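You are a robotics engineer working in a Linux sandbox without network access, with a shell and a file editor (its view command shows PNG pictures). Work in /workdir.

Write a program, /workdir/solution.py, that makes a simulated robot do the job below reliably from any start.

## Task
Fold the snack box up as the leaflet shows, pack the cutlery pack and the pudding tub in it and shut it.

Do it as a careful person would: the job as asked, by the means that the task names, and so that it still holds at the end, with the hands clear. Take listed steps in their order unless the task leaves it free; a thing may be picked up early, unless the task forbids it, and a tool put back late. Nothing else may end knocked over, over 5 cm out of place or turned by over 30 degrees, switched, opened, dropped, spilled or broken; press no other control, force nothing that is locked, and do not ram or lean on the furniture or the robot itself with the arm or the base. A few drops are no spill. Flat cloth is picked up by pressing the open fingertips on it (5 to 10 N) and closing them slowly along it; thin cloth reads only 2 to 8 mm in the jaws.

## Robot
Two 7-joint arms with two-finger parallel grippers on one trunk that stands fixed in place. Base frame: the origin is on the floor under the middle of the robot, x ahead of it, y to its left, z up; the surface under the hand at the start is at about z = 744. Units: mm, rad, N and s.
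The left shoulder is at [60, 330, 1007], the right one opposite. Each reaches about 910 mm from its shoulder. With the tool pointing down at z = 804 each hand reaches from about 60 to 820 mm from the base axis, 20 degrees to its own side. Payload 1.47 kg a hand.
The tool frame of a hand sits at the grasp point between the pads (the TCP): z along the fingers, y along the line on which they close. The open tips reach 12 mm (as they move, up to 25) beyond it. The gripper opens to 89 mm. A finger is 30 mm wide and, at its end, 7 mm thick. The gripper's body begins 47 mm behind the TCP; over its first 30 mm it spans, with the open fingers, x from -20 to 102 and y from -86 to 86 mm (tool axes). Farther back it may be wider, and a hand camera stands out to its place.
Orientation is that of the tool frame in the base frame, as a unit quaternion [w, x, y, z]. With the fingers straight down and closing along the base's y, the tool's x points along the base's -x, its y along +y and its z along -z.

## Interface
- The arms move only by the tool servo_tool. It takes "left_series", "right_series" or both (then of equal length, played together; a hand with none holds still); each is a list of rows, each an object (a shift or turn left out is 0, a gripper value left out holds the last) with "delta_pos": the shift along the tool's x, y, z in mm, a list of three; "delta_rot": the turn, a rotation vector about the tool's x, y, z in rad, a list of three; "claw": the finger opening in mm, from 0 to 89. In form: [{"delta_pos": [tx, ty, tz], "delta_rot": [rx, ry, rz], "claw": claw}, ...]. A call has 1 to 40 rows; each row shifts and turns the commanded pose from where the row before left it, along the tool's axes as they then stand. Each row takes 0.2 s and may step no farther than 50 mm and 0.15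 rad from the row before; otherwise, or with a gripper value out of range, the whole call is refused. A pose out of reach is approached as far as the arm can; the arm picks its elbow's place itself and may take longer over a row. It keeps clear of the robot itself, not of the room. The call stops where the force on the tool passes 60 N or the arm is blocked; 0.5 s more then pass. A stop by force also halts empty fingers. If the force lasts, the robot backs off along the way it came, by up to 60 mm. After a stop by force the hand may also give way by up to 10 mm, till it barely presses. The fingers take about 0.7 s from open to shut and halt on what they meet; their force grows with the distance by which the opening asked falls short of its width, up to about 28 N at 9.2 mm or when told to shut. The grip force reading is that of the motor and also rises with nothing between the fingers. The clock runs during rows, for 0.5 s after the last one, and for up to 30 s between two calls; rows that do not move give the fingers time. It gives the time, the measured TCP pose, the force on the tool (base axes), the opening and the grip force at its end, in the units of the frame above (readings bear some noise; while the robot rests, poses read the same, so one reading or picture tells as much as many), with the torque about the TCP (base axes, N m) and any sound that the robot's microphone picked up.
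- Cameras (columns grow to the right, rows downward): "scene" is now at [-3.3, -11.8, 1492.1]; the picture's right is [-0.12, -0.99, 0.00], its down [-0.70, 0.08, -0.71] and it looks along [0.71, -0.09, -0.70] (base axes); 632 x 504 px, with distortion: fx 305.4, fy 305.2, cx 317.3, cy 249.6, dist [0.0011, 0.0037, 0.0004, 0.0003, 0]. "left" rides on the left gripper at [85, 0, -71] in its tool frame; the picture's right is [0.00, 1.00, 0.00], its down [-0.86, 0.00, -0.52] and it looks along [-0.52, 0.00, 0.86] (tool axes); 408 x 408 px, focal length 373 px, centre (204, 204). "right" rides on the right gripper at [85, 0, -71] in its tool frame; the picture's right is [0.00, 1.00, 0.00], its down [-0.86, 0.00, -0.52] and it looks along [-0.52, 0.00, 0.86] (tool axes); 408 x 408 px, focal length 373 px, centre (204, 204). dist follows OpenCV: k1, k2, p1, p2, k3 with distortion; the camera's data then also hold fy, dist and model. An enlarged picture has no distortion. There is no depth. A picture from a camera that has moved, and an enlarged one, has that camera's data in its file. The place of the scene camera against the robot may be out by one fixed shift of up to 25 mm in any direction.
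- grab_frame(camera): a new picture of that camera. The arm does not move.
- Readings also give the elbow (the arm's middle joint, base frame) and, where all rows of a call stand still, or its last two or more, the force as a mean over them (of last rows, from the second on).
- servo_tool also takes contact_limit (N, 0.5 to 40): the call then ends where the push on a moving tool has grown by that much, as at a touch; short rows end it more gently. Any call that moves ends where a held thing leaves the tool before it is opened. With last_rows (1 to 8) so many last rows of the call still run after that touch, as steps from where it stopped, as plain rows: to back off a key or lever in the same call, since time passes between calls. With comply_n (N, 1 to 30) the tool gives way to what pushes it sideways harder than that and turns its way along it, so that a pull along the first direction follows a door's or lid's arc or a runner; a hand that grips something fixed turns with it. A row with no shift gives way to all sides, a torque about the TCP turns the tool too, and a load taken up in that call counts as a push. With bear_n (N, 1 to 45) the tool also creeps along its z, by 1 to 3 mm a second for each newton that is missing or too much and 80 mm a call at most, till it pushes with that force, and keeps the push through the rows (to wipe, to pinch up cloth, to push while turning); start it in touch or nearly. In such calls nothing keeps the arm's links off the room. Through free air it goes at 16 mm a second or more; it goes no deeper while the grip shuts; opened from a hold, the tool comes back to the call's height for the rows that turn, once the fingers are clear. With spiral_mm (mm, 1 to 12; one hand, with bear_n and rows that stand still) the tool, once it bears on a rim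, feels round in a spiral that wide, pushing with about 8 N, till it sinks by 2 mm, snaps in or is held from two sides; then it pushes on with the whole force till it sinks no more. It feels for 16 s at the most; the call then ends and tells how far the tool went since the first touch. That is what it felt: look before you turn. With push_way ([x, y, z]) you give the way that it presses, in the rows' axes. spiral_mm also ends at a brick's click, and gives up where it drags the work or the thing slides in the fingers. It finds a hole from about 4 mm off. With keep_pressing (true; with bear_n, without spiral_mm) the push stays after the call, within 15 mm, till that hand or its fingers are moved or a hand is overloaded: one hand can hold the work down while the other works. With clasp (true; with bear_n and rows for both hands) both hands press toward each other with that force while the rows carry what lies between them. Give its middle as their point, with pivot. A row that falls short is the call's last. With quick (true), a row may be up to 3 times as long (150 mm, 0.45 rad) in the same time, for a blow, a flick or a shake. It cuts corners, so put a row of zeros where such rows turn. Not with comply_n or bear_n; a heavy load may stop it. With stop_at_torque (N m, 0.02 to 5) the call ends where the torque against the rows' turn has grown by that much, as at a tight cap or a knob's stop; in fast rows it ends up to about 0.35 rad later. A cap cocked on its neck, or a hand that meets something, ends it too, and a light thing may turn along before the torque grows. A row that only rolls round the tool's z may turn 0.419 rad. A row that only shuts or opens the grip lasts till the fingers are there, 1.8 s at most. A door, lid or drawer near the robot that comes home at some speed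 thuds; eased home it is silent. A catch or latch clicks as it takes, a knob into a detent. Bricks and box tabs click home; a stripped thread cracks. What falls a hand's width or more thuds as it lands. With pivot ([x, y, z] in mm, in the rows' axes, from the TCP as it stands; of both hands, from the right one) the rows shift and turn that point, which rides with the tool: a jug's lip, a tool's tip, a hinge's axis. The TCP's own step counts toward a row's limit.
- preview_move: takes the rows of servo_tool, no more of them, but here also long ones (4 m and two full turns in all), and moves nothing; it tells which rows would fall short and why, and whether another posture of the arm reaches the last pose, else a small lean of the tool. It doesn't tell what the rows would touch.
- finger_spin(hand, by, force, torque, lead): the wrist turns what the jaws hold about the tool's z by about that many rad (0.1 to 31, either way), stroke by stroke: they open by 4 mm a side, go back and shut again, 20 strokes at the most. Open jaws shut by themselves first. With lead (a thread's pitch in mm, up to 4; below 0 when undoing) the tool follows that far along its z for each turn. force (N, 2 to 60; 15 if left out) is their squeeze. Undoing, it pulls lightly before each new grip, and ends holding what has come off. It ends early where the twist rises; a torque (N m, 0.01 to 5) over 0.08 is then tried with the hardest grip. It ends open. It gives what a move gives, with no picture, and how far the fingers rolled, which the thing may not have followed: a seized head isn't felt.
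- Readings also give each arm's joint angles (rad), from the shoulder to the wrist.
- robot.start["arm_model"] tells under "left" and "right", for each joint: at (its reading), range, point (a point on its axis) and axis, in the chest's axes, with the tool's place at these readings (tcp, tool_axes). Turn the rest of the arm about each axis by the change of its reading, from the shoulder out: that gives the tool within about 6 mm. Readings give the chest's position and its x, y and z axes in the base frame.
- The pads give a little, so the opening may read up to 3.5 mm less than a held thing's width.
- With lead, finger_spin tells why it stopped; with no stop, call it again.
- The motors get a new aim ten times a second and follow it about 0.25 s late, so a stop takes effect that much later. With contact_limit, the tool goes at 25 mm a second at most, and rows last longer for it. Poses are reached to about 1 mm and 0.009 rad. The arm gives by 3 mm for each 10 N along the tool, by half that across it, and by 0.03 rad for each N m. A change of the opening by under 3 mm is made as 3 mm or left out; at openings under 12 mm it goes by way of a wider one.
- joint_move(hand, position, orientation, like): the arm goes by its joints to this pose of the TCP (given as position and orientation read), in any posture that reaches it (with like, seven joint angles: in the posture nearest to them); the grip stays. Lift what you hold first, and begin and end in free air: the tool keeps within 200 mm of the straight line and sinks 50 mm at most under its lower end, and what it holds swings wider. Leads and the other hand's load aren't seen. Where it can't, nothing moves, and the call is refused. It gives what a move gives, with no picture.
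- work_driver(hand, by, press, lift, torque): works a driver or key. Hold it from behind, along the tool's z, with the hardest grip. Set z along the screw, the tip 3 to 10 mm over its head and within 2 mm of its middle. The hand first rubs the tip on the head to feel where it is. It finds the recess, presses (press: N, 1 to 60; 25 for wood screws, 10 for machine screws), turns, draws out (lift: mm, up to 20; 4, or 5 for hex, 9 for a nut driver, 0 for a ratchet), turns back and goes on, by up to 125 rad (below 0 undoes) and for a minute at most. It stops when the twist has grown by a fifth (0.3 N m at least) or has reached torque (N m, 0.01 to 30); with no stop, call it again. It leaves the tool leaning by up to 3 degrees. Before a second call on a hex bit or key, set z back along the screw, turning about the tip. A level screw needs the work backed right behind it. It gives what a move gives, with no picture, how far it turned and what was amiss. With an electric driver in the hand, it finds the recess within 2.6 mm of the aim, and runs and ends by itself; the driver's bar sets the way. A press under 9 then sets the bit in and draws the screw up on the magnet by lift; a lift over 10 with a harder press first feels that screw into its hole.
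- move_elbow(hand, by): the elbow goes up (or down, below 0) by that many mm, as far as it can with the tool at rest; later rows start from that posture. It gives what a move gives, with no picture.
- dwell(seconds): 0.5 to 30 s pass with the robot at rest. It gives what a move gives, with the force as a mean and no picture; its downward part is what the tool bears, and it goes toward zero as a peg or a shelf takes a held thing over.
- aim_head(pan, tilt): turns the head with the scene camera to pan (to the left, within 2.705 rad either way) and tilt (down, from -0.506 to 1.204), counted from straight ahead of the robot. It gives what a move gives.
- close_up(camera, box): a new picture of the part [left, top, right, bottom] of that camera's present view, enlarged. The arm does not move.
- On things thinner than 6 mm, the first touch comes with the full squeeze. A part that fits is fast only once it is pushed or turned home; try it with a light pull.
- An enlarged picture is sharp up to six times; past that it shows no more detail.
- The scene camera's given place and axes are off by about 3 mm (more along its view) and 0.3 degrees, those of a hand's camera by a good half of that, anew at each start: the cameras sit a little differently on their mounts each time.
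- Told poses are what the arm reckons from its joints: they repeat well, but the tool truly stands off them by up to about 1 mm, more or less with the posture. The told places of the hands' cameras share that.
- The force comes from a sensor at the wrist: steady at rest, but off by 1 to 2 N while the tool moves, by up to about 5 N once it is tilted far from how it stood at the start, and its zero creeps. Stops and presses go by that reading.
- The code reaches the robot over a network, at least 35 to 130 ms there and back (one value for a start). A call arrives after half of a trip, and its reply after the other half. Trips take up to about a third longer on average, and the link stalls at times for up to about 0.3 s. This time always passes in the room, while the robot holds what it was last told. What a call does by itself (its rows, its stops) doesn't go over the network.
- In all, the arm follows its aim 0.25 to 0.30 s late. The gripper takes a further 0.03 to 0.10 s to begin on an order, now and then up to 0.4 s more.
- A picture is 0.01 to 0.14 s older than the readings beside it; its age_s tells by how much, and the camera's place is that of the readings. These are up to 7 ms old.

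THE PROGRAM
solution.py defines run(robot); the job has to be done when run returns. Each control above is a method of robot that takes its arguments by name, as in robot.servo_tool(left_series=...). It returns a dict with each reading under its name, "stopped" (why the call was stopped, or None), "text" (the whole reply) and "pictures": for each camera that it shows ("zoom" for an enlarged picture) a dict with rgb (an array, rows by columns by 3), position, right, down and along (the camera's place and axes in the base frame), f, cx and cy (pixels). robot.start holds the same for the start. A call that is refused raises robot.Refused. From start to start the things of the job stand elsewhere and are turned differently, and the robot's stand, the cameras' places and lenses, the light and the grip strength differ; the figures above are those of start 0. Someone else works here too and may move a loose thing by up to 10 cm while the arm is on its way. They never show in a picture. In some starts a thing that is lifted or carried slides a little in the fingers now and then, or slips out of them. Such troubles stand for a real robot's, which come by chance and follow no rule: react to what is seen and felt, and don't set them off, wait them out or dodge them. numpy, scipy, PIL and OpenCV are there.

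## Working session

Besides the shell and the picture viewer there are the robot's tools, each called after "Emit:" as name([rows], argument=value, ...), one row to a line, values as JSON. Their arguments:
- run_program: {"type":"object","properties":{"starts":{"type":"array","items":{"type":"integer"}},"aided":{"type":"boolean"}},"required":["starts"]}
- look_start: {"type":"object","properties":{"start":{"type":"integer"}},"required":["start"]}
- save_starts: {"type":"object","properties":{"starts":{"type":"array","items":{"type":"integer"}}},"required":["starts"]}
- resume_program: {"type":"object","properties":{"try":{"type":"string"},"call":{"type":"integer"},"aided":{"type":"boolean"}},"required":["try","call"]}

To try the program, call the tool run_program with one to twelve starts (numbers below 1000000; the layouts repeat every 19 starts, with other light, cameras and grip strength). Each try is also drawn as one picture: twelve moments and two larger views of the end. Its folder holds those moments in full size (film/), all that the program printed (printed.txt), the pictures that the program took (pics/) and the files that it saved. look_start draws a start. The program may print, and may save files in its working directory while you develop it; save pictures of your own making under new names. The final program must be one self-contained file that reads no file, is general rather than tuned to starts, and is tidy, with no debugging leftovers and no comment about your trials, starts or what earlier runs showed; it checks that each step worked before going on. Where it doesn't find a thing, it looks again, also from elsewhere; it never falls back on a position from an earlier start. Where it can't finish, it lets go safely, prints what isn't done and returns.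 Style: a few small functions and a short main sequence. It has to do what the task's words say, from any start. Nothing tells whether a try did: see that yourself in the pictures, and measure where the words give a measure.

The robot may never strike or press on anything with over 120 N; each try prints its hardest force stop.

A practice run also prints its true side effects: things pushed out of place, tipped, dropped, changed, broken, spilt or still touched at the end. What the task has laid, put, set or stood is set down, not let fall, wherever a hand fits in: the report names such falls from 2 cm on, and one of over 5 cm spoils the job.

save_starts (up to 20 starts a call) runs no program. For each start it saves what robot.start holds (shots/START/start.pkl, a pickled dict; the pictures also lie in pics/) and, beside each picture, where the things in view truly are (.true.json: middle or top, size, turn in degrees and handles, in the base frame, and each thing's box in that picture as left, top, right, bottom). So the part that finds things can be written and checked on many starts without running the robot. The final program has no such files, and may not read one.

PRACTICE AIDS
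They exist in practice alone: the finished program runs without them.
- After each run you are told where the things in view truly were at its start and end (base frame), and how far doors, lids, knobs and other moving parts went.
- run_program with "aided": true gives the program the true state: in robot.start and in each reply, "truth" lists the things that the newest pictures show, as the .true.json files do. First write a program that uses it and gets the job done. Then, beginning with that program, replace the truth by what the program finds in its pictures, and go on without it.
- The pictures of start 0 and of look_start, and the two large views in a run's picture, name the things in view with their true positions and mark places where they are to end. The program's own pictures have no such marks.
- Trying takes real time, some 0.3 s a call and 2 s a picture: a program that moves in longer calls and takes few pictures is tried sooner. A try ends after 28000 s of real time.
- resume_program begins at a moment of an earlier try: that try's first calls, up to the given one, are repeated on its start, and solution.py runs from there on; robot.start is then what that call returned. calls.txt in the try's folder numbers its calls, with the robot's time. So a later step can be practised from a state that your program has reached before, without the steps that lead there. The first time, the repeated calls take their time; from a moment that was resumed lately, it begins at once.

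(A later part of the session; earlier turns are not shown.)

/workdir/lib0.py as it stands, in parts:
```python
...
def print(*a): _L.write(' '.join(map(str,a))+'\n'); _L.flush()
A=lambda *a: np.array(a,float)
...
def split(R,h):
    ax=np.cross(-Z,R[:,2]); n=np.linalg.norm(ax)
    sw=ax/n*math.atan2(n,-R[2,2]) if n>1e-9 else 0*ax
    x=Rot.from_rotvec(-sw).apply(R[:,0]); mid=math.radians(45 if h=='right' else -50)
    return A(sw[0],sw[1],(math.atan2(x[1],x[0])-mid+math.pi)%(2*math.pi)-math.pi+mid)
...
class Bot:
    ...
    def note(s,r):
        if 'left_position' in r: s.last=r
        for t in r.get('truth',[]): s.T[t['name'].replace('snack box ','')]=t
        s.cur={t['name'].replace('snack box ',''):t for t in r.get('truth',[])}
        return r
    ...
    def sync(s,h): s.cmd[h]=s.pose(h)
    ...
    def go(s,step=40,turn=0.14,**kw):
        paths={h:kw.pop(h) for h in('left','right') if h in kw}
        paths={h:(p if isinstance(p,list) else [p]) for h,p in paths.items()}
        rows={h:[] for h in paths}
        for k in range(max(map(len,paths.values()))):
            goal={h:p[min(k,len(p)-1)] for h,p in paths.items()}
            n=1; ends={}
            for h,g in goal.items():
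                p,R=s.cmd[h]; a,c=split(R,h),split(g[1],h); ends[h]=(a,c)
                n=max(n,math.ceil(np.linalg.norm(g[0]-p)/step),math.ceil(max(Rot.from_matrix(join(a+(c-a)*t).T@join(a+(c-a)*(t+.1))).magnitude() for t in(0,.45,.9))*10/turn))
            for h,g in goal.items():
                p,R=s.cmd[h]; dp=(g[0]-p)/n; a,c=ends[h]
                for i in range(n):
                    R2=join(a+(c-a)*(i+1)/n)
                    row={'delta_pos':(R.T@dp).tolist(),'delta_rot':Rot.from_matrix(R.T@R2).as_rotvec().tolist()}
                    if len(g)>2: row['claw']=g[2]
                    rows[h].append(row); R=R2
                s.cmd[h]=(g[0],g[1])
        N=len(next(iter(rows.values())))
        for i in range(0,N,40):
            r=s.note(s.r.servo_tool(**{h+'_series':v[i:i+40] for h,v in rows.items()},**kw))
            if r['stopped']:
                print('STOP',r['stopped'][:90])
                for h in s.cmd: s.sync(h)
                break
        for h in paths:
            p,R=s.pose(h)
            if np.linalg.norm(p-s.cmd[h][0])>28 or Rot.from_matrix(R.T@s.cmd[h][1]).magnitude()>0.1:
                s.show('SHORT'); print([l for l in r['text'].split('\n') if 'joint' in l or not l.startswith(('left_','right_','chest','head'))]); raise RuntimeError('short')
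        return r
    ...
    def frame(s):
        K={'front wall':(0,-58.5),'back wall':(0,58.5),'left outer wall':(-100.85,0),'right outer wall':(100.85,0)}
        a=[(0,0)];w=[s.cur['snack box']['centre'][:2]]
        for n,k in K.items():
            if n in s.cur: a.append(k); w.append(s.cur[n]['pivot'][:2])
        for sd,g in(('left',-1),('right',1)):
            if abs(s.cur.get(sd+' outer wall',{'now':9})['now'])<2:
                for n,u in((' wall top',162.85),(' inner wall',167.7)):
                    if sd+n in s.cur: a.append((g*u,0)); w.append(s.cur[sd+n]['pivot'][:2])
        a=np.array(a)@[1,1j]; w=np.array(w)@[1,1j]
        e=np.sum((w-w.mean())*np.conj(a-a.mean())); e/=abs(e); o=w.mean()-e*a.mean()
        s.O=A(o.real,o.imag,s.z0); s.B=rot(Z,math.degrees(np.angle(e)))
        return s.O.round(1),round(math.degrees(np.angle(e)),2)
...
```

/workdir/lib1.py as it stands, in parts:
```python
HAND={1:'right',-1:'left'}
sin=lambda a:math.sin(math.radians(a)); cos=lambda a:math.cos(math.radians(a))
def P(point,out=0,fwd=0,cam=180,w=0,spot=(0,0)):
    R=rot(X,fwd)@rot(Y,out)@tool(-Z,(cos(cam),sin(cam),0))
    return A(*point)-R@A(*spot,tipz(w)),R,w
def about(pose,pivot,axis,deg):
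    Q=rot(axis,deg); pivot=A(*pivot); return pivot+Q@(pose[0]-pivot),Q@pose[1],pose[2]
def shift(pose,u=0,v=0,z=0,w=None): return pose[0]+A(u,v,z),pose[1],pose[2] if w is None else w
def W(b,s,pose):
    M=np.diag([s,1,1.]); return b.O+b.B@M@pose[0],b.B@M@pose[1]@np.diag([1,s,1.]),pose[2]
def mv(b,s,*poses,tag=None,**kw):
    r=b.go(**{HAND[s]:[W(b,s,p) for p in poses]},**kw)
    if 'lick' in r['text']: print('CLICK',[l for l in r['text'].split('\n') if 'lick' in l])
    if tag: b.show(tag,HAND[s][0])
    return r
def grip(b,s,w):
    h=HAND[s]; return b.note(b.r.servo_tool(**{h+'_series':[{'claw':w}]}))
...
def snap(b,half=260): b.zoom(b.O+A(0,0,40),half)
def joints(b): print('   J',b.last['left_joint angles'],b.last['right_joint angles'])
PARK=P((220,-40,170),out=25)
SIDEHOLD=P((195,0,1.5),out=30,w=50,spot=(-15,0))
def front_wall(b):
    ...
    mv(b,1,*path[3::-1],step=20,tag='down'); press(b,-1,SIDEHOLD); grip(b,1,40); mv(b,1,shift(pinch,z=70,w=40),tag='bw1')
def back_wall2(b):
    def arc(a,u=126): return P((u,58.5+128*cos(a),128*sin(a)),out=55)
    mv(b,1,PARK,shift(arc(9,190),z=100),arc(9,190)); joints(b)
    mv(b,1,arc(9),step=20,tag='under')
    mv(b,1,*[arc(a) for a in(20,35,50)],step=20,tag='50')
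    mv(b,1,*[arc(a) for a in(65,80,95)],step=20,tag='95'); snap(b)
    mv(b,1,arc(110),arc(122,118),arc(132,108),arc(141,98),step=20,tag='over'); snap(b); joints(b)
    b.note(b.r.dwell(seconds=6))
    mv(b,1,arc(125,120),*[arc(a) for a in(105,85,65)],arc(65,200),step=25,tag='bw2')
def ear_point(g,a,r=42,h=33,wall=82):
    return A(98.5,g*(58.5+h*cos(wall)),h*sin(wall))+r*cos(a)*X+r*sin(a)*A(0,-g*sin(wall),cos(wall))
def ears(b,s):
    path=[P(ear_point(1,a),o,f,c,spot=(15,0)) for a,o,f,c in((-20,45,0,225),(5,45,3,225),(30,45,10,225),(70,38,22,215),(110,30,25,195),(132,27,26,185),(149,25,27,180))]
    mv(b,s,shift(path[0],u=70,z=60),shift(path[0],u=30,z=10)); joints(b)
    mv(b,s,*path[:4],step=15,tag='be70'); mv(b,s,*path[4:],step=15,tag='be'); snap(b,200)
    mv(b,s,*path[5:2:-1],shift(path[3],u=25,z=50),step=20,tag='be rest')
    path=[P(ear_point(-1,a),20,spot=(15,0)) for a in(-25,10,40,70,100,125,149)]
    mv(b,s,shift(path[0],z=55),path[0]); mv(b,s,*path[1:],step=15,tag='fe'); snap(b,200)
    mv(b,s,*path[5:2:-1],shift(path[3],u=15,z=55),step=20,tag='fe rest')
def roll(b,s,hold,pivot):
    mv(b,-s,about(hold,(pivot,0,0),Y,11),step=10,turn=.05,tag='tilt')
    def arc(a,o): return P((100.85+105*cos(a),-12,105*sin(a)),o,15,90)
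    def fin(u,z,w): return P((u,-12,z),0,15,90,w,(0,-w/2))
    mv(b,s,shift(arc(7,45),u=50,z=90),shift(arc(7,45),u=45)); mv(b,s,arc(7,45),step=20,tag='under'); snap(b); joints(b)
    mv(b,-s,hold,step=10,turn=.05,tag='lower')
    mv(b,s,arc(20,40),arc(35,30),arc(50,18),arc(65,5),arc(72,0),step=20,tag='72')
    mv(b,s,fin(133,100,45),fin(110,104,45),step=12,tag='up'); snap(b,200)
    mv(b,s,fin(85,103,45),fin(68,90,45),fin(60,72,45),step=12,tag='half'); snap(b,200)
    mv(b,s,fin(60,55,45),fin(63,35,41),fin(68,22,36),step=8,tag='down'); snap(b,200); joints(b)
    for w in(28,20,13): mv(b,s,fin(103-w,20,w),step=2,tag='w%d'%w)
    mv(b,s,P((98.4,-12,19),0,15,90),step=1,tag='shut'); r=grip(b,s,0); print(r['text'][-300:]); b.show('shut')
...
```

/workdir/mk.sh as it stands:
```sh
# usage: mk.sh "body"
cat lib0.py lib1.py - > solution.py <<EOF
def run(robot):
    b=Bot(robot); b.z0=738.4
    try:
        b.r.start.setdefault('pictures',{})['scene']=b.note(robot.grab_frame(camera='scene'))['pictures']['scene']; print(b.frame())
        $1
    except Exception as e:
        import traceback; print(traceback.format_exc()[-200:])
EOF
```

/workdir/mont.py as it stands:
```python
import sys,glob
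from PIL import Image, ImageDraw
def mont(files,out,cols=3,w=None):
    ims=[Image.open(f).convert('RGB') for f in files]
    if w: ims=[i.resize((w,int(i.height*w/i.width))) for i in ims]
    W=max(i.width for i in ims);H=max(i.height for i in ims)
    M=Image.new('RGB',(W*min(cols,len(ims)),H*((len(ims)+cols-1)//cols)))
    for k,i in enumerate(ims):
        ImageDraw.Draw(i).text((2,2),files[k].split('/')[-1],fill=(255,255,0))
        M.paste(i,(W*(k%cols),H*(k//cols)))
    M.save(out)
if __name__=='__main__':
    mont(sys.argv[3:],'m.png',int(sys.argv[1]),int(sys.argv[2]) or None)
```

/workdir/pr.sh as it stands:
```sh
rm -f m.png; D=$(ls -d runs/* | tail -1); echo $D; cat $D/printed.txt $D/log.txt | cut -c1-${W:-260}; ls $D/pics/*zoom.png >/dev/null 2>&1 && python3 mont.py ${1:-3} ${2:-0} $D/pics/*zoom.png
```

```bash
cd /workdir && bash pr.sh 4 400
```

```text
runs/026_start10
(array([ 495.7, -199.6,  738.4]), -92.12)
   J [0.478, 0.518, 0.084, 2.044, 0.967, 0.513, -1.909] [2.107, -1.518, -1.908, 1.141, -0.38, 1.325, -1.742]
under |r F0.1,-0.2,0.3 | BW=29 box 0,0,1 -92 0
50 |r F0.7,0.3,0.0 | LOW=2 L=1 RLW=6 box -1,0,9 -92 3
95 |r F0.4,1.1,0.4 | LIW=2 LOW=2 LWT=2 RLW=14 box -1,-1,14 -92 5
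over |r F0.2,-0.2,0.3 | FW=84 LLW=-1 box 0,-2,1 -92 0
   J [0.478, 0.518, 0.084, 2.042, 0.965, 0.515, -1.911] [1.356, -1.264, -1.765, 2.37, -0.429, 0.906, -1.55]
bw2 |r F-0.1,-0.1,0.3 | FW=84 LLW=-1 RLW=38 box 0,-2,1 -92 0
== t 103.7 back wall 29.0 (array([ 494.3, -199.6,  738.4]), -92.52)
n need
    snap(b); v=b.T[name]['now']; print('== t',b.last['t'],name,v,b.frame()); assert v>lo
                                                                                    ^^^^
AssertionError
```

```bash
cd /workdir && python3 - <<'E'
s=open('lib1.py').read()
a=s.index('def back_wall2'); c=s.index('def ear_point')
s=s[:a]+'''def back_wall2(b):
    def arc(a,u=106,o=55,f=0): return P((u,58.5+120*cos(a),120*sin(a)),o,f)
    mv(b,1,PARK,shift(arc(9,190),z=100),arc(9,190))
    mv(b,1,arc(9),step=20,tag='under')
    mv(b,1,*[arc(a) for a in(20,35,50)],step=20,tag='50')
    mv(b,1,arc(65,104,55,-10),arc(80,100,52,-22),arc(95,96,50,-25),step=20,tag='95'); snap(b); joints(b)
    mv(b,1,arc(110,92,48,-20),arc(122,90,46,-12),step=20,tag='122')
    mv(b,1,arc(132,88,45,-5),arc(141,86,45,0),step=20,tag='over'); snap(b)
    b.note(b.r.dwell(seconds=6))
    mv(b,1,arc(122,90,46,-12),arc(100,96,50,-20),arc(80,104,55,-10),arc(60),arc(60,200),step=25,tag='bw2')
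'''+s[c:]
open('lib1.py','w').write(s)
E
bash mk.sh "back_wall2(b); need(b,'back wall',70); ears(b,1); need(b,'right back ear',55); tray(b); sides(b)"
```

```text
(no output)
```

Emit:
resume_program(try="025_start10", call=53, aided=true)

```text
start 10: the program ran to its end; ended at 106 s after 12 calls; force stops 0; side effects: snack box left inner is still touched; picture: runs/027_start10/film.png
truly, at the start (base frame, mm): snack box middle [490.0, -201.0, 739.0], turned -92.0 degrees; cutlery pack middle [656.0, 57.0, 755.0], turned 11.0 degrees; snack box inside top [494.0, -201.0, 740.0], turned -92.0 degrees; pudding tub middle [751.0, 156.0, 764.0], turned -77.0 degrees; snack box right outer wall middle [484.0, -333.0, 739.0], turned to -0.0 degrees (shut 90.0, open 0.0); snack box right back ear middle [572.0, -329.0, 739.0], turned to 0.0 degrees (shut 90.0, open 0.0); snack box right wall top middle [483.0, -366.0, 739.0], turned to -0.0 degrees (shut 90.0, open 0.0); snack box back wall middle [579.0, -205.0, 739.0], turned to -0.0 degrees (shut 90.0, open 0.0); snack box right inner wall middle [481.0, -399.0, 739.0], turned to 0.0 degrees (shut 90.0, open 0.0); snack box right front ear middle [397.0, -321.0, 739.0], turned to -0.0 degrees (shut 90.0, open 0.0); snack box right lid wing middle [664.0, -324.0, 739.0], turned to 0.0 degrees (shut 90.0, open 0.0); snack box front wall middle [401.0, -197.0, 739.0], turned to 0.0 degrees (shut 90.0, open 0.0); snack box lid middle [668.0, -209.0, 739.0], turned to 0.0 degrees (shut 90.0, open 0.0); snack box left inner wall middle [498.0, -3.0, 739.0], turned to 0.0 degrees (shut 90.0, open 0.0); snack box left back ear middle [583.0, -80.0, 739.0], turned to 0.0 degrees (shut 90.0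, open 0.0); snack box left outer wall middle [496.0, -69.0, 739.0], turned to -0.0 degrees (shut 90.0, open 0.0)
truly, at the end (base frame, mm): snack box middle [446.0, -183.0, 739.0], turned -108.0 degrees; cutlery pack middle [656.0, 57.0, 755.0], turned 11.0 degrees; snack box inside top [450.0, -185.0, 740.0], turned -108.0 degrees; snack box left inner wall middle [507.0, 5.0, 739.0], turned to 0.2 degrees (shut 90.0, open 0.0); snack box left wall top middle [497.0, -26.0, 739.0], turned to -0.1 degrees (shut 90.0, open 0.0); snack box left outer wall middle [487.0, -58.0, 739.0], turned to -0.0 degrees (shut 90.0, open 0.0); snack box left front ear middle [426.0, -46.0, 768.0], turned to 0.1 degrees (shut 90.0, open 0.0); snack box left back ear middle [557.0, -88.0, 763.0], turned to -0.4 degrees (shut 90.0, open 0.0); snack box right lid wing middle [529.0, -331.0, 841.0], turned to 15.8 degrees (shut 90.0, open 0.0); snack box left lid wing middle [605.0, -112.0, 837.0], turned to -1.0 degrees (shut 90.0, open 0.0); snack box right back ear middle [481.0, -325.0, 763.0], turned to 0.0 degrees (shut 90.0, open 0.0); snack box tuck flap middle [615.0, -237.0, 906.0], turned to 0.0 degrees (shut 90.0, open 0.0); snack box front wall middle [387.0, -164.0, 770.0], turned to 83.5 degrees (shut 90.0, open 0.0); snack box back wall middle [520.0, -207.0, 764.0], turned to 54.0 degrees (shut 90.0, open 0.0); snack box lid middle [568.0, -222.0, 836.0], turned to 0.8 degrees (shut 90.0, open 0.0); white kitchen board middle [681.0, 104.0, 742.0], turned -77.0 degrees
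truly, parts that move: snack box right outer wall turns from 90 (shut) to 0 (open) degrees: -0 at the start, -0 to 0.3 on the way, 0 at the end; snack box right back ear turns from 90 (shut) to 0 (open) degrees: 0 at the start, 0 to 0 on the way, 0 at the end; snack box right wall top turns from 90 (shut) to 0 (open) degrees: -0 at the start, -0 to -0 on the way, -0 at the end; snack box back wall turns from 90 (shut) to 0 (open) degrees: -0 at the start, -0 to 107.4 on the way, 54 at the end; snack box right inner wall turns from 90 (shut) to 0 (open) degrees: 0 at the start, 0 to 0 on the way, -0 at the end; snack box right front ear turns from 90 (shut) to 0 (open) degrees: -0 at the start, -0 to -0 on the way, 0 at the end; snack box right lid wing turns from 90 (shut) to 0 (open) degrees: 0 at the start, 0 to 26.1 on the way, 15.8 at the end; snack box front wall turns from 90 (shut) to 0 (open) degrees: 0 at the start, 0 to 83.8 on the way, 83.5 at the end
```

```bash
cd /workdir && bash pr.sh 4 400
```

```text
runs/027_start10
(array([ 495.6, -199.6,  738.4]), -92.2)
under |r F0.4,-0.1,0.2 | BW=31 FW=84 RLW=2 box 0,0,1 -92 0
50 |r F3.0,0.7,1.4 | BW=52 FW=84 LIW=2 LOW=2 LWT=2 L=1 RLW=7 box -1,0,17 -92 6
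95 |r F0.3,1.1,0.1 | BW=100 LIW=4 LOW=2 LWT=4 L=2 RLW=10 box -2,-1,25 -92 9
   J [0.478, 0.518, 0.084, 2.044, 0.967, 0.515, -1.911] [1.88, -1.197, -1.822, 1.738, -0.244, 1.339, -1.222]
122 |r e2.4,1.2,1.0 F2.9,1.6,0.8 | LBE=-1 LIW=1 LLW=-8 LOW=2 LWT=3 L=-2 RLW=26 box -7,-27,17 -100 6
over |r F2.3,2.0,2.1 | BW=107 LBE=-1 LLW=-14 L=-2 RLW=26 box -15,-49,1 -108 0
bw2 |r F-0.1,0.3,0.4 | BW=54 FW=84 LLW=-1 RLW=16 box -15,-50,1 -108 0
== t 106.2 back wall 54.0 (array([ 446.2, -183.1,  738.4]), -107.89)
n need
    snap(b); v=b.T[name]['now']; print('== t',b.last['t'],name,v,b.frame()); assert v>lo
                                                                                    ^^^^
AssertionError
```

```bash
cd /workdir && python3 - <<'E'
s=open('lib1.py').read()
a=s.index('def back_wall2'); c=s.index('def ear_point')
s=s[:a]+'''def back_wall2(b):
    def arc(a,u=106,o=55,f=0,r=120): return P((u,58.5+r*cos(a),r*sin(a)),o,f)
    mv(b,1,PARK,shift(arc(9,190),z=100),arc(9,190))
    mv(b,1,arc(9),step=20,tag='under')
    mv(b,1,*[arc(a) for a in(20,35,50)],step=20,tag='50')
    mv(b,1,arc(65,104,55,-10,115),arc(80,100,52,-22,108),arc(95,96,50,-25,102),step=20,tag='95')
    mv(b,1,arc(110,92,48,-20,98),arc(122,90,46,-12,96),step=20,tag='122')
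    mv(b,1,arc(132,88,45,-5,96),arc(140,86,45,0,96),step=20,tag='over'); snap(b)
    b.note(b.r.dwell(seconds=6))
    mv(b,1,arc(122,90,46,-12,96),arc(100,92,48,-20,96),arc(80,100,52,-18,96),arc(60,r=100),arc(60,200),step=25,tag='bw2')
'''+s[c:]
s=s.replace("SIDEHOLD=P((195,0,1.5),out=30,w=50,spot=(-15,0))","SIDEHOLD=about(P((204,0,1.5),out=38,w=50,spot=(-15,0)),(204,0,0),Z,-35)")
open('lib1.py','w').write(s)
E
sed -n 42,53p runs/025_start10/calls.txt | cut -c1-100
bash mk.sh "press(b,-1,SIDEHOLD); grip(b,1,40); mv(b,1,P((35,-61,90),20,6,w=40)); back_wall2(b); need(b,'back wall',70); ears(b,1); need(b,'right back ear',55); tray(b); sides(b)"
```

```text
42 64.1 s close_up
43 66.4 s servo_tool
44 67.7 s servo_tool
45 70.2 s servo_tool
46 72.4 s servo_tool
47 74.4 s servo_tool
48 75.7 s servo_tool
49 76.6 s servo_tool
50 77.5 s servo_tool
51 78.4 s servo_tool
52 79.7 s servo_tool
53 81.6 s servo_tool
```

Emit:
resume_program(try="025_start10", call=46, aided=true)

```text
start 10: the program ran to its end; ended at 102 s after 17 calls; force stops 0; side effects: snack box left inner is still touched; picture: runs/028_start10/film.png
truly, at the start (base frame, mm): snack box middle [490.0, -201.0, 739.0], turned -92.0 degrees; cutlery pack middle [656.0, 57.0, 755.0], turned 11.0 degrees; snack box inside top [494.0, -201.0, 740.0], turned -92.0 degrees; pudding tub middle [751.0, 156.0, 764.0], turned -77.0 degrees; snack box right outer wall middle [484.0, -333.0, 739.0], turned to -0.0 degrees (shut 90.0, open 0.0); snack box right back ear middle [572.0, -329.0, 739.0], turned to 0.0 degrees (shut 90.0, open 0.0); snack box right wall top middle [483.0, -366.0, 739.0], turned to -0.0 degrees (shut 90.0, open 0.0); snack box back wall middle [579.0, -205.0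, 739.0], turned to -0.0 degrees (shut 90.0, open 0.0); snack box right inner wall middle [481.0, -399.0, 739.0], turned to 0.0 degrees (shut 90.0, open 0.0); snack box right front ear middle [397.0, -321.0, 739.0], turned to -0.0 degrees (shut 90.0, open 0.0); snack box right lid wing middle [664.0, -324.0, 739.0], turned to 0.0 degrees (shut 90.0, open 0.0); snack box front wall middle [401.0, -197.0, 739.0], turned to 0.0 degrees (shut 90.0, open 0.0); snack box lid middle [668.0, -209.0, 739.0], turned to 0.0 degrees (shut 90.0, open 0.0); snack box left inner wall middle [498.0, -3.0, 739.0], turned to 0.0 degrees (shut 90.0, open 0.0); snack box left back ear middle [583.0, -80.0, 739.0], turned to 0.0 degrees (shut 90.0, open 0.0); snack box left outer wall middle [496.0, -69.0, 739.0], turned to -0.0 degrees (shut 90.0, open 0.0)
truly, at the end (base frame, mm): snack box middle [481.0, -199.0, 739.0], turned -96.0 degrees; cutlery pack middle [656.0, 57.0, 755.0], turned 11.0 degrees; snack box inside top [485.0, -199.0, 740.0], turned -96.0 degrees; pudding tub middle [751.0, 156.0, 764.0], turned -77.0 degrees; snack box left inner wall middle [502.0, -2.0, 739.0], turned to 0.1 degrees (shut 90.0, open 0.0); snack box left wall top middle [498.0, -35.0, 739.0], turned to -0.1 degrees (shut 90.0, open 0.0); snack box left outer wall middle [495.0, -68.0, 739.0], turned to -0.0 degrees (shut 90.0, open 0.0); snack box left front ear middle [433.0, -69.0, 768.0], turned to 0.0 degrees (shut 90.0, open 0.0); snack box left back ear middle [559.0, -82.0, 768.0], turned to -1.3 degrees (shut 90.0, open 0.0); snack box right lid wing middle [550.0, -323.0, 858.0], turned to 1.5 degrees (shut 90.0, open 0.0); snack box right back ear middle [533.0, -329.0, 768.0],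 turned to -1.3 degrees (shut 90.0, open 0.0); snack box left lid wing middle [575.0, -92.0, 858.0], turned to 0.5 degrees (shut 90.0, open 0.0); snack box right inner wall middle [461.0, -396.0, 740.0], turned to 1.2 degrees (shut 90.0, open 0.0); snack box right wall top middle [464.0, -363.0, 739.0], turned to 1.2 degrees (shut 90.0, open 0.0); snack box right outer wall middle [467.0, -330.0, 739.0], turned to -0.0 degrees (shut 90.0, open 0.0); white kitchen board middle [681.0, 104.0, 742.0], turned -77.0 degrees
truly, parts that move: snack box right outer wall turns from 90 (shut) to 0 (open) degrees: -0 at the start, -0.1 to 0.5 on the way, -0 at the end; snack box right back ear turns from 90 (shut) to 0 (open) degrees: 0 at the start, -2 to 0.3 on the way, -1.3 at the end; snack box right wall top turns from 90 (shut) to 0 (open) degrees: -0 at the start, -0 to 1.2 on the way, 1.2 at the end; snack box back wall turns from 90 (shut) to 0 (open) degrees: -0 at the start, -0 to 79.6 on the way, 54 at the end; snack box right inner wall turns from 90 (shut) to 0 (open) degrees: 0 at the start, 0 to 1.2 on the way, 1.2 at the end; snack box right front ear turns from 90 (shut) to 0 (open) degrees: -0 at the start, -12.2 to -0 on the way, 0 at the end; snack box right lid wing turns from 90 (shut) to 0 (open) degrees: 0 at the start, 0 to 9 on the way, 1.5 at the end; snack box front wall turns from 90 (shut) to 0 (open) degrees: 0 at the start, 0 to 143.9 on the way, 83.9 at the end
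```

```bash
cd /workdir && bash pr.sh 4 400
```

```text
runs/028_start10
(array([ 495.3, -199.4,  738.4]), -92.12)
press2 |l e1.4,1.2,5.1 F-1.5,-0.5,7.3 w50.0 | BW=29 FW=84 box 1,1,1 -92 0
under |r F0.5,0.0,0.1 | BW=30 RLW=2 box 1,1,2 -92 1
50 |r F0.3,0.1,0.1 | BW=54 LIW=2 LOW=2 LWT=2 L=1 RLW=7 box -0,1,16 -92 6
95 |r F-0.0,1.1,0.3 | LIW=2 LOW=2 LWT=3 L=3 RLW=9 box -0,-2,17 -93 6
122 |r F1.0,1.4,0.4 | LBE=-2 LIW=2 LOW=2 LWT=2 RLW=5 box -0,-7,16 -94 6
over |r F-0.1,1.4,1.2 | LBE=-2 L=2 RLW=2 RWT=1 box 0,-14,1 -96 0
bw2 |r F-0.4,-0.0,0.5 | LBE=-1 RBE=-1 RIW=1 RLW=2 RWT=1 box 0,-14,1 -96 0
== t 101.8 back wall 54.0 (array([ 481.1, -199. ,  738.4]), -95.91)
n need
    snap(b); v=b.T[name]['now']; print('== t',b.last['t'],name,v,b.frame()); assert v>lo
                                                                                    ^^^^
AssertionError
```

```bash
cd /workdir && python3 - <<'E'
s=open('lib0.py').read()
s=s.replace("""        return r
    def pose""","""        if hasattr(s,'B'):
            for n,g in(('back',1),('front',-1)):
                for sd in('left','right'):
                    t=s.cur.get(f'{sd} {n} ear')
                    if t and n+' wall' not in s.cur:
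                        a=s.B.T@t['axis']; a=a*np.sign(a[2]) if abs(a[2])>.02 else A(0,g,0)
                        s.T[n+' wall']=s.cur[n+' wall']={'now':math.degrees(math.atan2(a[2],g*a[1]))}
        return r
    def pose""")
s=s.replace("if n in s.cur: a.append(k)","if 'pivot' in s.cur.get(n,{}): a.append(k)")
open('lib0.py','w').write(s)
s=open('lib1.py').read()
s=s.replace("out=38,w=50","out=38,w=60").replace("force=9","force=13")
open('lib1.py','w').write(s)
E
tail -3 runs/028_start10/calls.txt
bash mk.sh "ears(b,1); need(b,'right back ear',55); tray(b); sides(b)"
```

```text
61 98.6 s dwell
62 101.8 s servo_tool
63 102.0 s close_up
```

Emit:
resume_program(try="028_start10", call=63, aided=true)

```text
start 10: the program ran to its end; ended at 166 s after 40 calls; force stops 0; side effects: snack box front is still touched; snack box right inner is still touched; picture: runs/029_start10/film.png
truly, at the start (base frame, mm): snack box middle [490.0, -201.0, 739.0], turned -92.0 degrees; cutlery pack middle [656.0, 57.0, 755.0], turned 11.0 degrees; snack box inside top [494.0, -201.0, 740.0], turned -92.0 degrees; pudding tub middle [751.0, 156.0, 764.0], turned -77.0 degrees; snack box right outer wall middle [484.0, -333.0, 739.0], turned to -0.0 degrees (shut 90.0, open 0.0); snack box right back ear middle [572.0, -329.0, 739.0], turned to 0.0 degrees (shut 90.0, open 0.0); snack box right wall top middle [483.0, -366.0, 739.0], turned to -0.0 degrees (shut 90.0, open 0.0); snack box back wall middle [579.0, -205.0, 739.0], turned to -0.0 degrees (shut 90.0, open 0.0); snack box right inner wall middle [481.0, -399.0, 739.0], turned to 0.0 degrees (shut 90.0, open 0.0); snack box right front ear middle [397.0, -321.0, 739.0], turned to -0.0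 degrees (shut 90.0, open 0.0); snack box right lid wing middle [664.0, -324.0, 739.0], turned to 0.0 degrees (shut 90.0, open 0.0); snack box front wall middle [401.0, -197.0, 739.0], turned to 0.0 degrees (shut 90.0, open 0.0); snack box lid middle [668.0, -209.0, 739.0], turned to 0.0 degrees (shut 90.0, open 0.0); snack box left inner wall middle [498.0, -3.0, 739.0], turned to 0.0 degrees (shut 90.0, open 0.0); snack box left back ear middle [583.0, -80.0, 739.0], turned to 0.0 degrees (shut 90.0, open 0.0); snack box left outer wall middle [496.0, -69.0, 739.0], turned to -0.0 degrees (shut 90.0, open 0.0)
truly, at the end (base frame, mm): snack box middle [488.0, -226.0, 739.0], turned -95.0 degrees; cutlery pack middle [685.0, 51.0, 755.0], turned 18.0 degrees; snack box inside top [492.0, -227.0, 740.0], turned -95.0 degrees; pudding tub middle [768.0, 161.0, 764.0], turned -70.0 degrees; snack box right inner wall middle [479.0, -317.0, 835.0], turned to 5.8 degrees (shut 90.0, open 0.0); snack box front wall middle [428.0, -221.0, 770.0], turned to 87.1 degrees (shut 90.0, open 0.0); snack box left front ear middle [462.0, -114.0, 770.0], turned to 64.5 degrees (shut 90.0, open 0.0); snack box right wall top middle [479.0, -326.0, 804.0], turned to 10.6 degrees (shut 90.0, open 0.0); snack box right outer wall middle [478.0, -327.0, 770.0], turned to 90.1 degrees (shut 90.0, open 0.0); snack box right front ear middle [445.0, -321.0, 770.0], turned to 89.7 degrees (shut 90.0, open 0.0); snack box left outer wall middle [501.0, -95.0, 739.0], turned to 0.6 degrees (shut 90.0, open 0.0); snack box right back ear middle [527.0, -329.0, 777.0], turned to 90.7 degrees (shut 90.0, open 0.0); snack box left back ear middle [546.0, -127.0, 777.0], turned to 76.3 degrees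 (shut 90.0, open 0.0); snack box right lid wing middle [588.0, -352.0, 848.0], turned to 1.4 degrees (shut 90.0, open 0.0); snack box left wall top middle [504.0, -62.0, 740.0], turned to 1.0 degrees (shut 90.0, open 0.0); snack box back wall middle [560.0, -233.0, 767.0], turned to 63.9 degrees (shut 90.0, open 0.0)
truly, parts that move: snack box right outer wall turns from 90 (shut) to 0 (open) degrees: -0 at the start, -7.6 to 90.1 on the way, 90.1 at the end; snack box right back ear turns from 90 (shut) to 0 (open) degrees: 0 at the start, -2 to 145.1 on the way, 90.7 at the end; snack box right wall top turns from 90 (shut) to 0 (open) degrees: -0 at the start, -0.1 to 11.3 on the way, 10.6 at the end; snack box back wall turns from 90 (shut) to 0 (open) degrees: -0 at the start, -0 to 139 on the way, 63.9 at the end; snack box right inner wall turns from 90 (shut) to 0 (open) degrees: 0 at the start, 0 to 6.7 on the way, 5.8 at the end; snack box right front ear turns from 90 (shut) to 0 (open) degrees: -0 at the start, -0 to 152.8 on the way, 89.7 at the end; snack box right lid wing turns from 90 (shut) to 0 (open) degrees: 0 at the start, 0 to 1.5 on the way, 1.4 at the end; snack box front wall turns from 90 (shut) to 0 (open) degrees: 0 at the start, 0 to 91.8 on the way, 87.1 at the end
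```

```bash
cd /workdir && bash pr.sh 4 400
```

```text
runs/029_start10
(array([ 481.1, -199. ,  738.4]), -95.91)
   J [0.581, 0.468, 0.086, 2.129, 2.021, 0.204, -2.33] [1.597, -1.426, -1.791, 1.934, -0.702, 1.068, -2.217]
be70 |r F0.5,0.3,0.1 | BW=84 FW=84 LBE=-1 RBE=70 RIW=1 RLW=2 RWT=1 box 0,-0,1 -96 0
be |r F0.4,-0.2,0.5 | BW=69 FW=84 LBE=-1 RBE=145 RIW=1 RLW=1 RWT=1 box 0,-0,1 -96 0
be rest |r F0.4,0.1,0.1 | BW=68 FW=84 LBE=-1 RBE=74 RIW=1 RLW=1 RWT=1 box 0,-0,1 -96 0
fe |r F0.5,0.2,0.2 | BW=68 FW=76 LBE=-1 RBE=74 RFE=153 RIW=1 RWT=1 box -0,1,1 -96 0
fe rest |r F0.3,-0.2,0.3 | BW=68 FW=76 LBE=-1 RBE=74 RFE=78 RIW=1 RLW=1 RWT=1 box -0,1,1 -96 0
== t 119.7 right back ear 74.3 (array([ 481.7, -199. ,  738.4]), -95.84)
press1 |r e1.2,0.8,4.5 F-0.9,-1.4,12.3 w60.8 | BW=68 FW=76 LBE=-1 RBE=74 RFE=78 RLW=1 box -0,0,1 -96 0
   J [0.262, 0.719, 0.155, 1.705, 1.026, 0.787, -2.868] [1.998, -0.684, -2.637, 2.149, -2.381, -0.525, 0.846]
be70 |l F-2.2,-0.5,-1.9 | BW=81 FW=76 LBE=70 RBE=74 RFE=78 ROW=2 box -0,0,4 -96 2
be |l F-0.9,-0.7,-0.5 | BW=64 FW=76 LBE=144 RBE=74 RFE=78 box -0,0,1 -96 0
be rest |l F-1.1,-0.5,-1.6 | BW=63 FW=76 LBE=76 RBE=74 RFE=78 RLW=1 box -0,0,1 -96 0
fe |l e-8.0,4.6,-0.1 F-13.8,-1.4,2.6 | BW=64 FW=92 LBE=76 LFE=114 LWT=1 RBE=74 RFE=78 RLW=1 box 27,12,1 -97 0
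fe rest |l F-0.3,-0.2,-0.8 | BW=64 FW=78 LBE=76 LFE=65 LWT=1 RBE=74 RFE=78 RLW=1 box 26,8,1 -95 0
== t 146.8 left back ear 76.3 (array([ 487.1, -226.1,  738.4]), -95.39)
== t 146.8 left front ear 64.7 (array([ 487.1, -226.1,  738.4]), -95.39)
STOP stopped in row 4 (right hand): the held thing left the tool; the commanded pose is now the
pinched |l F-1.3,-0.7,-1.4 w2.0 |r F0.4,-0.2,0.1 w60.0 | BW=64 FW=87 LBE=76 LFE=65 LWT=1 RBE=74 RFE=78 RLW=1 box 0,1,1 -95 0
tilt |l F-1.2,-0.9,-1.5 w2.0 | BW=64 FW=87 LBE=76 LFE=65 LOW=11 LWT=1 RBE=74 RFE=78 box -3,0,20 -95 11
under |r F0.4,-0.1,0.4 | BW=64 FW=87 LBE=76 LFE=64 LOW=11 LWT=1 RBE=74 RFE=78 box -3,0,20 -95 11
   J [-0.014, 0.869, 0.953, 2.061, 0.592, 0.007, -1.717] [2.072, -0.939, -2.737, 1.728, -2.63, -0.962, 1.965]
lower |l F-2.0,-1.8,3.9 w2.0 | BW=64 FW=87 LBE=76 LFE=64 LWT=1 RBE=74 RFE=78 RIW=7 ROW=14 RWT=7 box -1,0,1 -95 0
72 |r e6.9,-0.2,-1.6 F0.4,-0.8,0.0 | BW=64 FW=87 LBE=76 LFE=64 LWT=1 RBE=79 RFE=87 RIW=6 RLW=1 ROW=69 RWT=11 box -1,0,1 -95 0
up |r e6.2,-0.4,-2.2 F0.2,-0.3,0.0 w44.8 | BW=64 FW=87 LBE=76 LFE=64 LWT=1 RBE=86 RFE=89 RIW=5 RLW=1 ROW=84 RWT=10 box -1,0,1 -95 0
SHORT |l F0.1,-1.0,1.5 w2.0 |r e42.6,-1.1,29.9 F0.6,-0.0,0.3 w44.8 | BW=64 FW=87 LBE=76 LFE=64 LWT=1 RBE=91 RFE=90 RIW=6 RLW=1 ROW=90 RWT=11 box 0,0,1 -95 0
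['t: 166.3', 'left_joint angles: [0.363, 0.684, 0.574, 1.974, 0.595, 0.168, -1.501]', 'right_joint angles: [2.932, -0.157, -3.016, 2.135, -3.081, -0.588, 3.081]', 'right hand out of reach, approached as far as the arm can: row 3 (row 3: joint 3, 5, 7 at its en
meError('short')
                                                                                                                                       ^^^^^^^^^^^^^^^^^^^^^^^^^^^
RuntimeError: short
```

View /workdir/m.png

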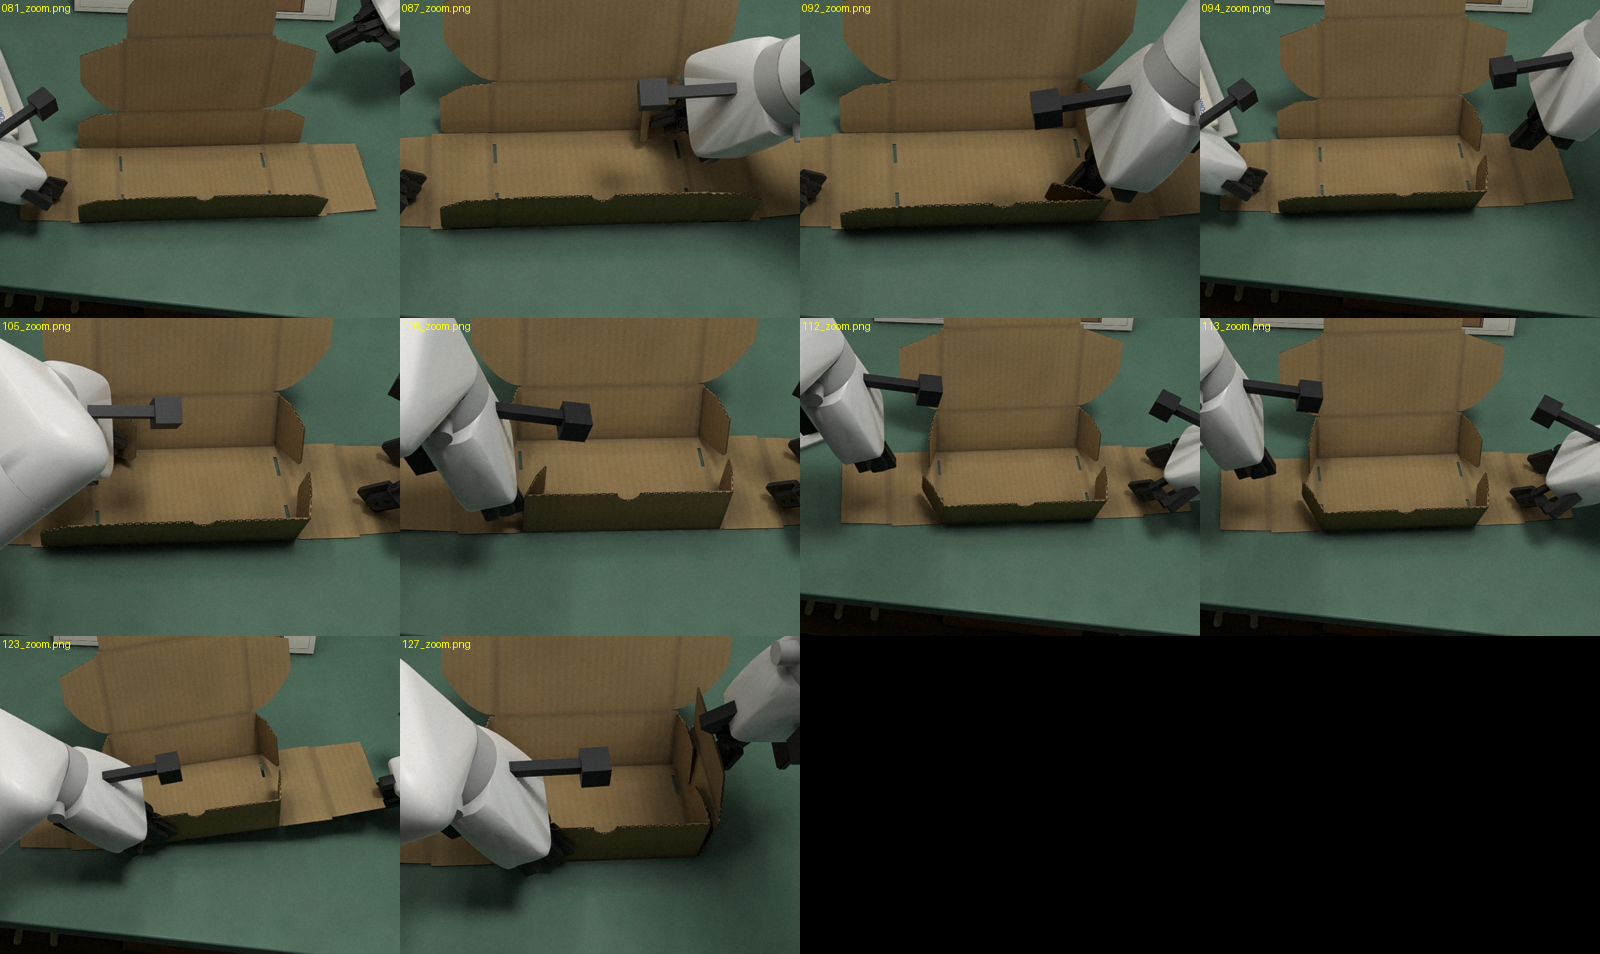

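```bash
cd /workdir && cat > kin.py <<'E'
JP=A((60,0,0),(60,0,0),(60,0,293),(112.5,0,293),(35,0,635.5),(35,0,635.5),(-40.9,0,732.5),(-40.9,0,882.3))
LO=A(-3.054,-2.025,-3.054,-.052,-3.054,-1.658,-3.054); HI=A(3.054,2.059,3.054,3.159,3.054,3.107,3.054)
def fk(s,q):
    R=np.eye(3); p=JP[0]+A(0,-330*s,1007); pts=[]; axes=[]
    for i in range(7):
        c,n=math.cos(q[i]),math.sin(q[i]); pts.append(p)
        if i%2: axes.append(R[:,1]); R=R@A((c,0,n),(0,1,0),(-n,0,c))
        else: axes.append(s*R[:,2]); R=R@A((c,-s*n,0),(s*n,c,0),(0,0,1))
        p=p+R@(JP[i+1]-JP[i])
    axes=np.array(axes); pts=np.array(pts)
    return p,R*A(-1,-1,1),np.vstack([np.cross(axes,p-pts).T/300,axes.T]),pts
def err6(p,R,g):
    return np.r_[(g[0]-p)/300,Rot.from_matrix(g[1]@R.T).as_rotvec()]
def ik(s,g):
    d=g[0]-247*g[1][:,2]-A(60,-330*s,0); az=math.atan2(d[1],d[0]); h='right' if s>0 else 'left'
    q=A(s*az,.5,0,1.9,0,.75,s*(az-split(g[1],h)[2])); q0=q.copy()
    for i in range(80):
        p,R,J,_=fk(s,q); e=err6(p,R,g); Ji=J.T@np.linalg.inv(J@J.T+1e-3*np.eye(6))
        pull=A(q0[0]-q[0],0,-q[2],0,-q[4],0,0)*(.15 if i<70 else 0)
        dq=Ji@e+pull-Ji@J@pull; q=np.clip(q+dq*min(1,.25/np.abs(dq).max()),LO,HI)
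    return q,np.linalg.norm(e)*300
def repose(b,s,pose):
    g=W(b,s,pose); q,e=ik(s,g); x,y,z,w=Rot.from_matrix(g[1]).as_quat()
    r=b.note(b.r.joint_move(hand=HAND[s],position=g[0].tolist(),orientation=[w,x,y,z],like=q.tolist())); b.cmd[HAND[s]]=g[:2]
    print('repose',q.round(2),round(e,1),r[HAND[s]+'_joint angles'],r['stopped'])
E
python3 - <<'E'
s=open('/workdir/lib0.py').read()
s=s.replace("            r=s.note(s.r.servo_tool(**{h+'_series':v[i:i+40] for h,v in rows.items()},**kw))\n","""            q0=s.last
            r=s.note(s.r.servo_tool(**{h+'_series':v[i:i+40] for h,v in rows.items()},**kw))
            with open('jlog.txt','a') as f:
                for h,v in rows.items(): f.write(json.dumps([h,q0[h+'_joint angles'],r[h+'_joint angles'],v[i:i+40],r['t']-q0['t'],r['stopped']])+'\\n')
""")
s=s.replace("                print('STOP',r['stopped'][:90])\n                for h in s.cmd: s.sync(h)\n","                print('STOP',r['stopped'][:90])\n                for h in s.cmd: s.sync(h)\n")
open('/workdir/lib0.py','w').write(s)
s=open('/workdir/lib1.py').read()
s=s.replace("mv(b,s,shift(arc(7,45),u=50,z=90),shift(arc(7,45),u=45));","repose(b,s,shift(arc(7,30),u=50,z=150)); mv(b,s,shift(arc(7,45),u=50,z=90),shift(arc(7,45),u=45));")
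s=s.replace("for a in(-25,10,40","for a in(-45,10,40")
open('/workdir/lib1.py','w').write(s)
E
sed -i 's/cat lib0.py lib1.py -/cat lib0.py lib1.py kin.py -/' mk.sh; sed -n 88,100p runs/029_start10/calls.txt
bash mk.sh "sides(b)"
```

```text
88 146.8 s servo_tool
89 146.9 s close_up
90 147.1 s close_up
91 148.4 s servo_tool
92 149.5 s servo_tool
93 152.1 s servo_tool
94 153.4 s servo_tool
95 155.0 s servo_tool
96 157.9 s servo_tool
97 159.2 s servo_tool
98 159.4 s close_up
99 160.9 s servo_tool
100 163.4 s servo_tool
```

Emit:
resume_program(try="029_start10", call=92, aided=true)

```text
start 10: the program ran to its end; ended at 209 s after 36 calls; force stops 0; side effects: snack box right side is still touched; snack box left side is still touched; snack box left inner is still touched; snack box right inner is still touched; picture: runs/030_start10/film.png
truly, at the start (base frame, mm): snack box middle [490.0, -201.0, 739.0], turned -92.0 degrees; cutlery pack middle [656.0, 57.0, 755.0], turned 11.0 degrees; snack box inside top [494.0, -201.0, 740.0], turned -92.0 degrees; pudding tub middle [751.0, 156.0, 764.0], turned -77.0 degrees; snack box right outer wall middle [484.0, -333.0, 739.0], turned to -0.0 degrees (shut 90.0, open 0.0); snack box right back ear middle [572.0, -329.0, 739.0], turned to 0.0 degrees (shut 90.0, open 0.0); snack box right wall top middle [483.0, -366.0, 739.0], turned to -0.0 degrees (shut 90.0, open 0.0); snack box back wall middle [579.0, -205.0, 739.0], turned to -0.0 degrees (shut 90.0, open 0.0); snack box right inner wall middle [481.0, -399.0, 739.0], turned to 0.0 degrees (shut 90.0, open 0.0); snack box right front ear middle [397.0, -321.0, 739.0], turned to -0.0 degrees (shut 90.0, open 0.0); snack box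 right lid wing middle [664.0, -324.0, 739.0], turned to 0.0 degrees (shut 90.0, open 0.0); snack box front wall middle [401.0, -197.0, 739.0], turned to 0.0 degrees (shut 90.0, open 0.0); snack box lid middle [668.0, -209.0, 739.0], turned to 0.0 degrees (shut 90.0, open 0.0); snack box left inner wall middle [498.0, -3.0, 739.0], turned to 0.0 degrees (shut 90.0, open 0.0); snack box left back ear middle [583.0, -80.0, 739.0], turned to 0.0 degrees (shut 90.0, open 0.0); snack box left outer wall middle [496.0, -69.0, 739.0], turned to -0.0 degrees (shut 90.0, open 0.0)
truly, at the end (base frame, mm): snack box middle [484.0, -236.0, 739.0], turned -95.0 degrees; snack box inside top [488.0, -237.0, 740.0], turned -95.0 degrees; snack box right wall top middle [474.0, -336.0, 804.0], turned to 7.0 degrees (shut 90.0, open 0.0); snack box right outer wall middle [474.0, -337.0, 770.0], turned to 90.0 degrees (shut 90.0, open 0.0); snack box left wall top middle [492.0, -147.0, 803.0], turned to 11.4 degrees (shut 90.0, open 0.0); snack box right inner wall middle [477.0, -307.0, 798.0], turned to 97.1 degrees (shut 90.0, open 0.0); snack box left inner wall middle [489.0, -177.0, 797.0], turned to 83.4 degrees (shut 90.0, open 0.0); snack box right front ear middle [432.0, -330.0, 775.0], turned to 89.8 degrees (shut 90.0, open 0.0); snack box left front ear middle [446.0, -147.0, 774.0], turned to 119.7 degrees (shut 90.0, open 0.0); snack box left outer wall middle [493.0, -141.0, 770.0], turned to 99.5 degrees (shut 90.0, open 0.0); snack box right back ear middle [521.0, -339.0, 777.0], turned to 89.5 degrees (shut 90.0, open 0.0); snack box left back ear middle [541.0, -153.0, 776.0], turned to 111.9 degrees (shut 90.0, open 0.0); snack box front wall middle [416.0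, -230.0, 768.0], turned to 72.4 degrees (shut 90.0, open 0.0); snack box back wall middle [555.0, -243.0, 767.0], turned to 65.7 degrees (shut 90.0, open 0.0); snack box left lid wing middle [602.0, -131.0, 849.0], turned to 0.5 degrees (shut 90.0, open 0.0); snack box right lid wing middle [580.0, -362.0, 850.0], turned to 1.4 degrees (shut 90.0, open 0.0)
truly, parts that move: snack box right outer wall turns from 90 (shut) to 0 (open) degrees: -0 at the start, -7.6 to 90.4 on the way, 90 at the end; snack box right back ear turns from 90 (shut) to 0 (open) degrees: 0 at the start, -1.3 to 145.1 on the way, 89.5 at the end; snack box right wall top turns from 90 (shut) to 0 (open) degrees: -0 at the start, -0.1 to 28.4 on the way, 7 at the end; snack box back wall turns from 90 (shut) to 0 (open) degrees: -0 at the start, -0 to 84 on the way, 65.7 at the end; snack box right inner wall turns from 90 (shut) to 0 (open) degrees: 0 at the start, 0 to 97.9 on the way, 97.1 at the end; snack box right front ear turns from 90 (shut) to 0 (open) degrees: -0 at the start, -0 to 152.8 on the way, 89.8 at the end; snack box right lid wing turns from 90 (shut) to 0 (open) degrees: 0 at the start, 0 to 1.5 on the way, 1.4 at the end; snack box front wall turns from 90 (shut) to 0 (open) degrees: 0 at the start, 0 to 91.8 on the way, 72.4 at the end
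```

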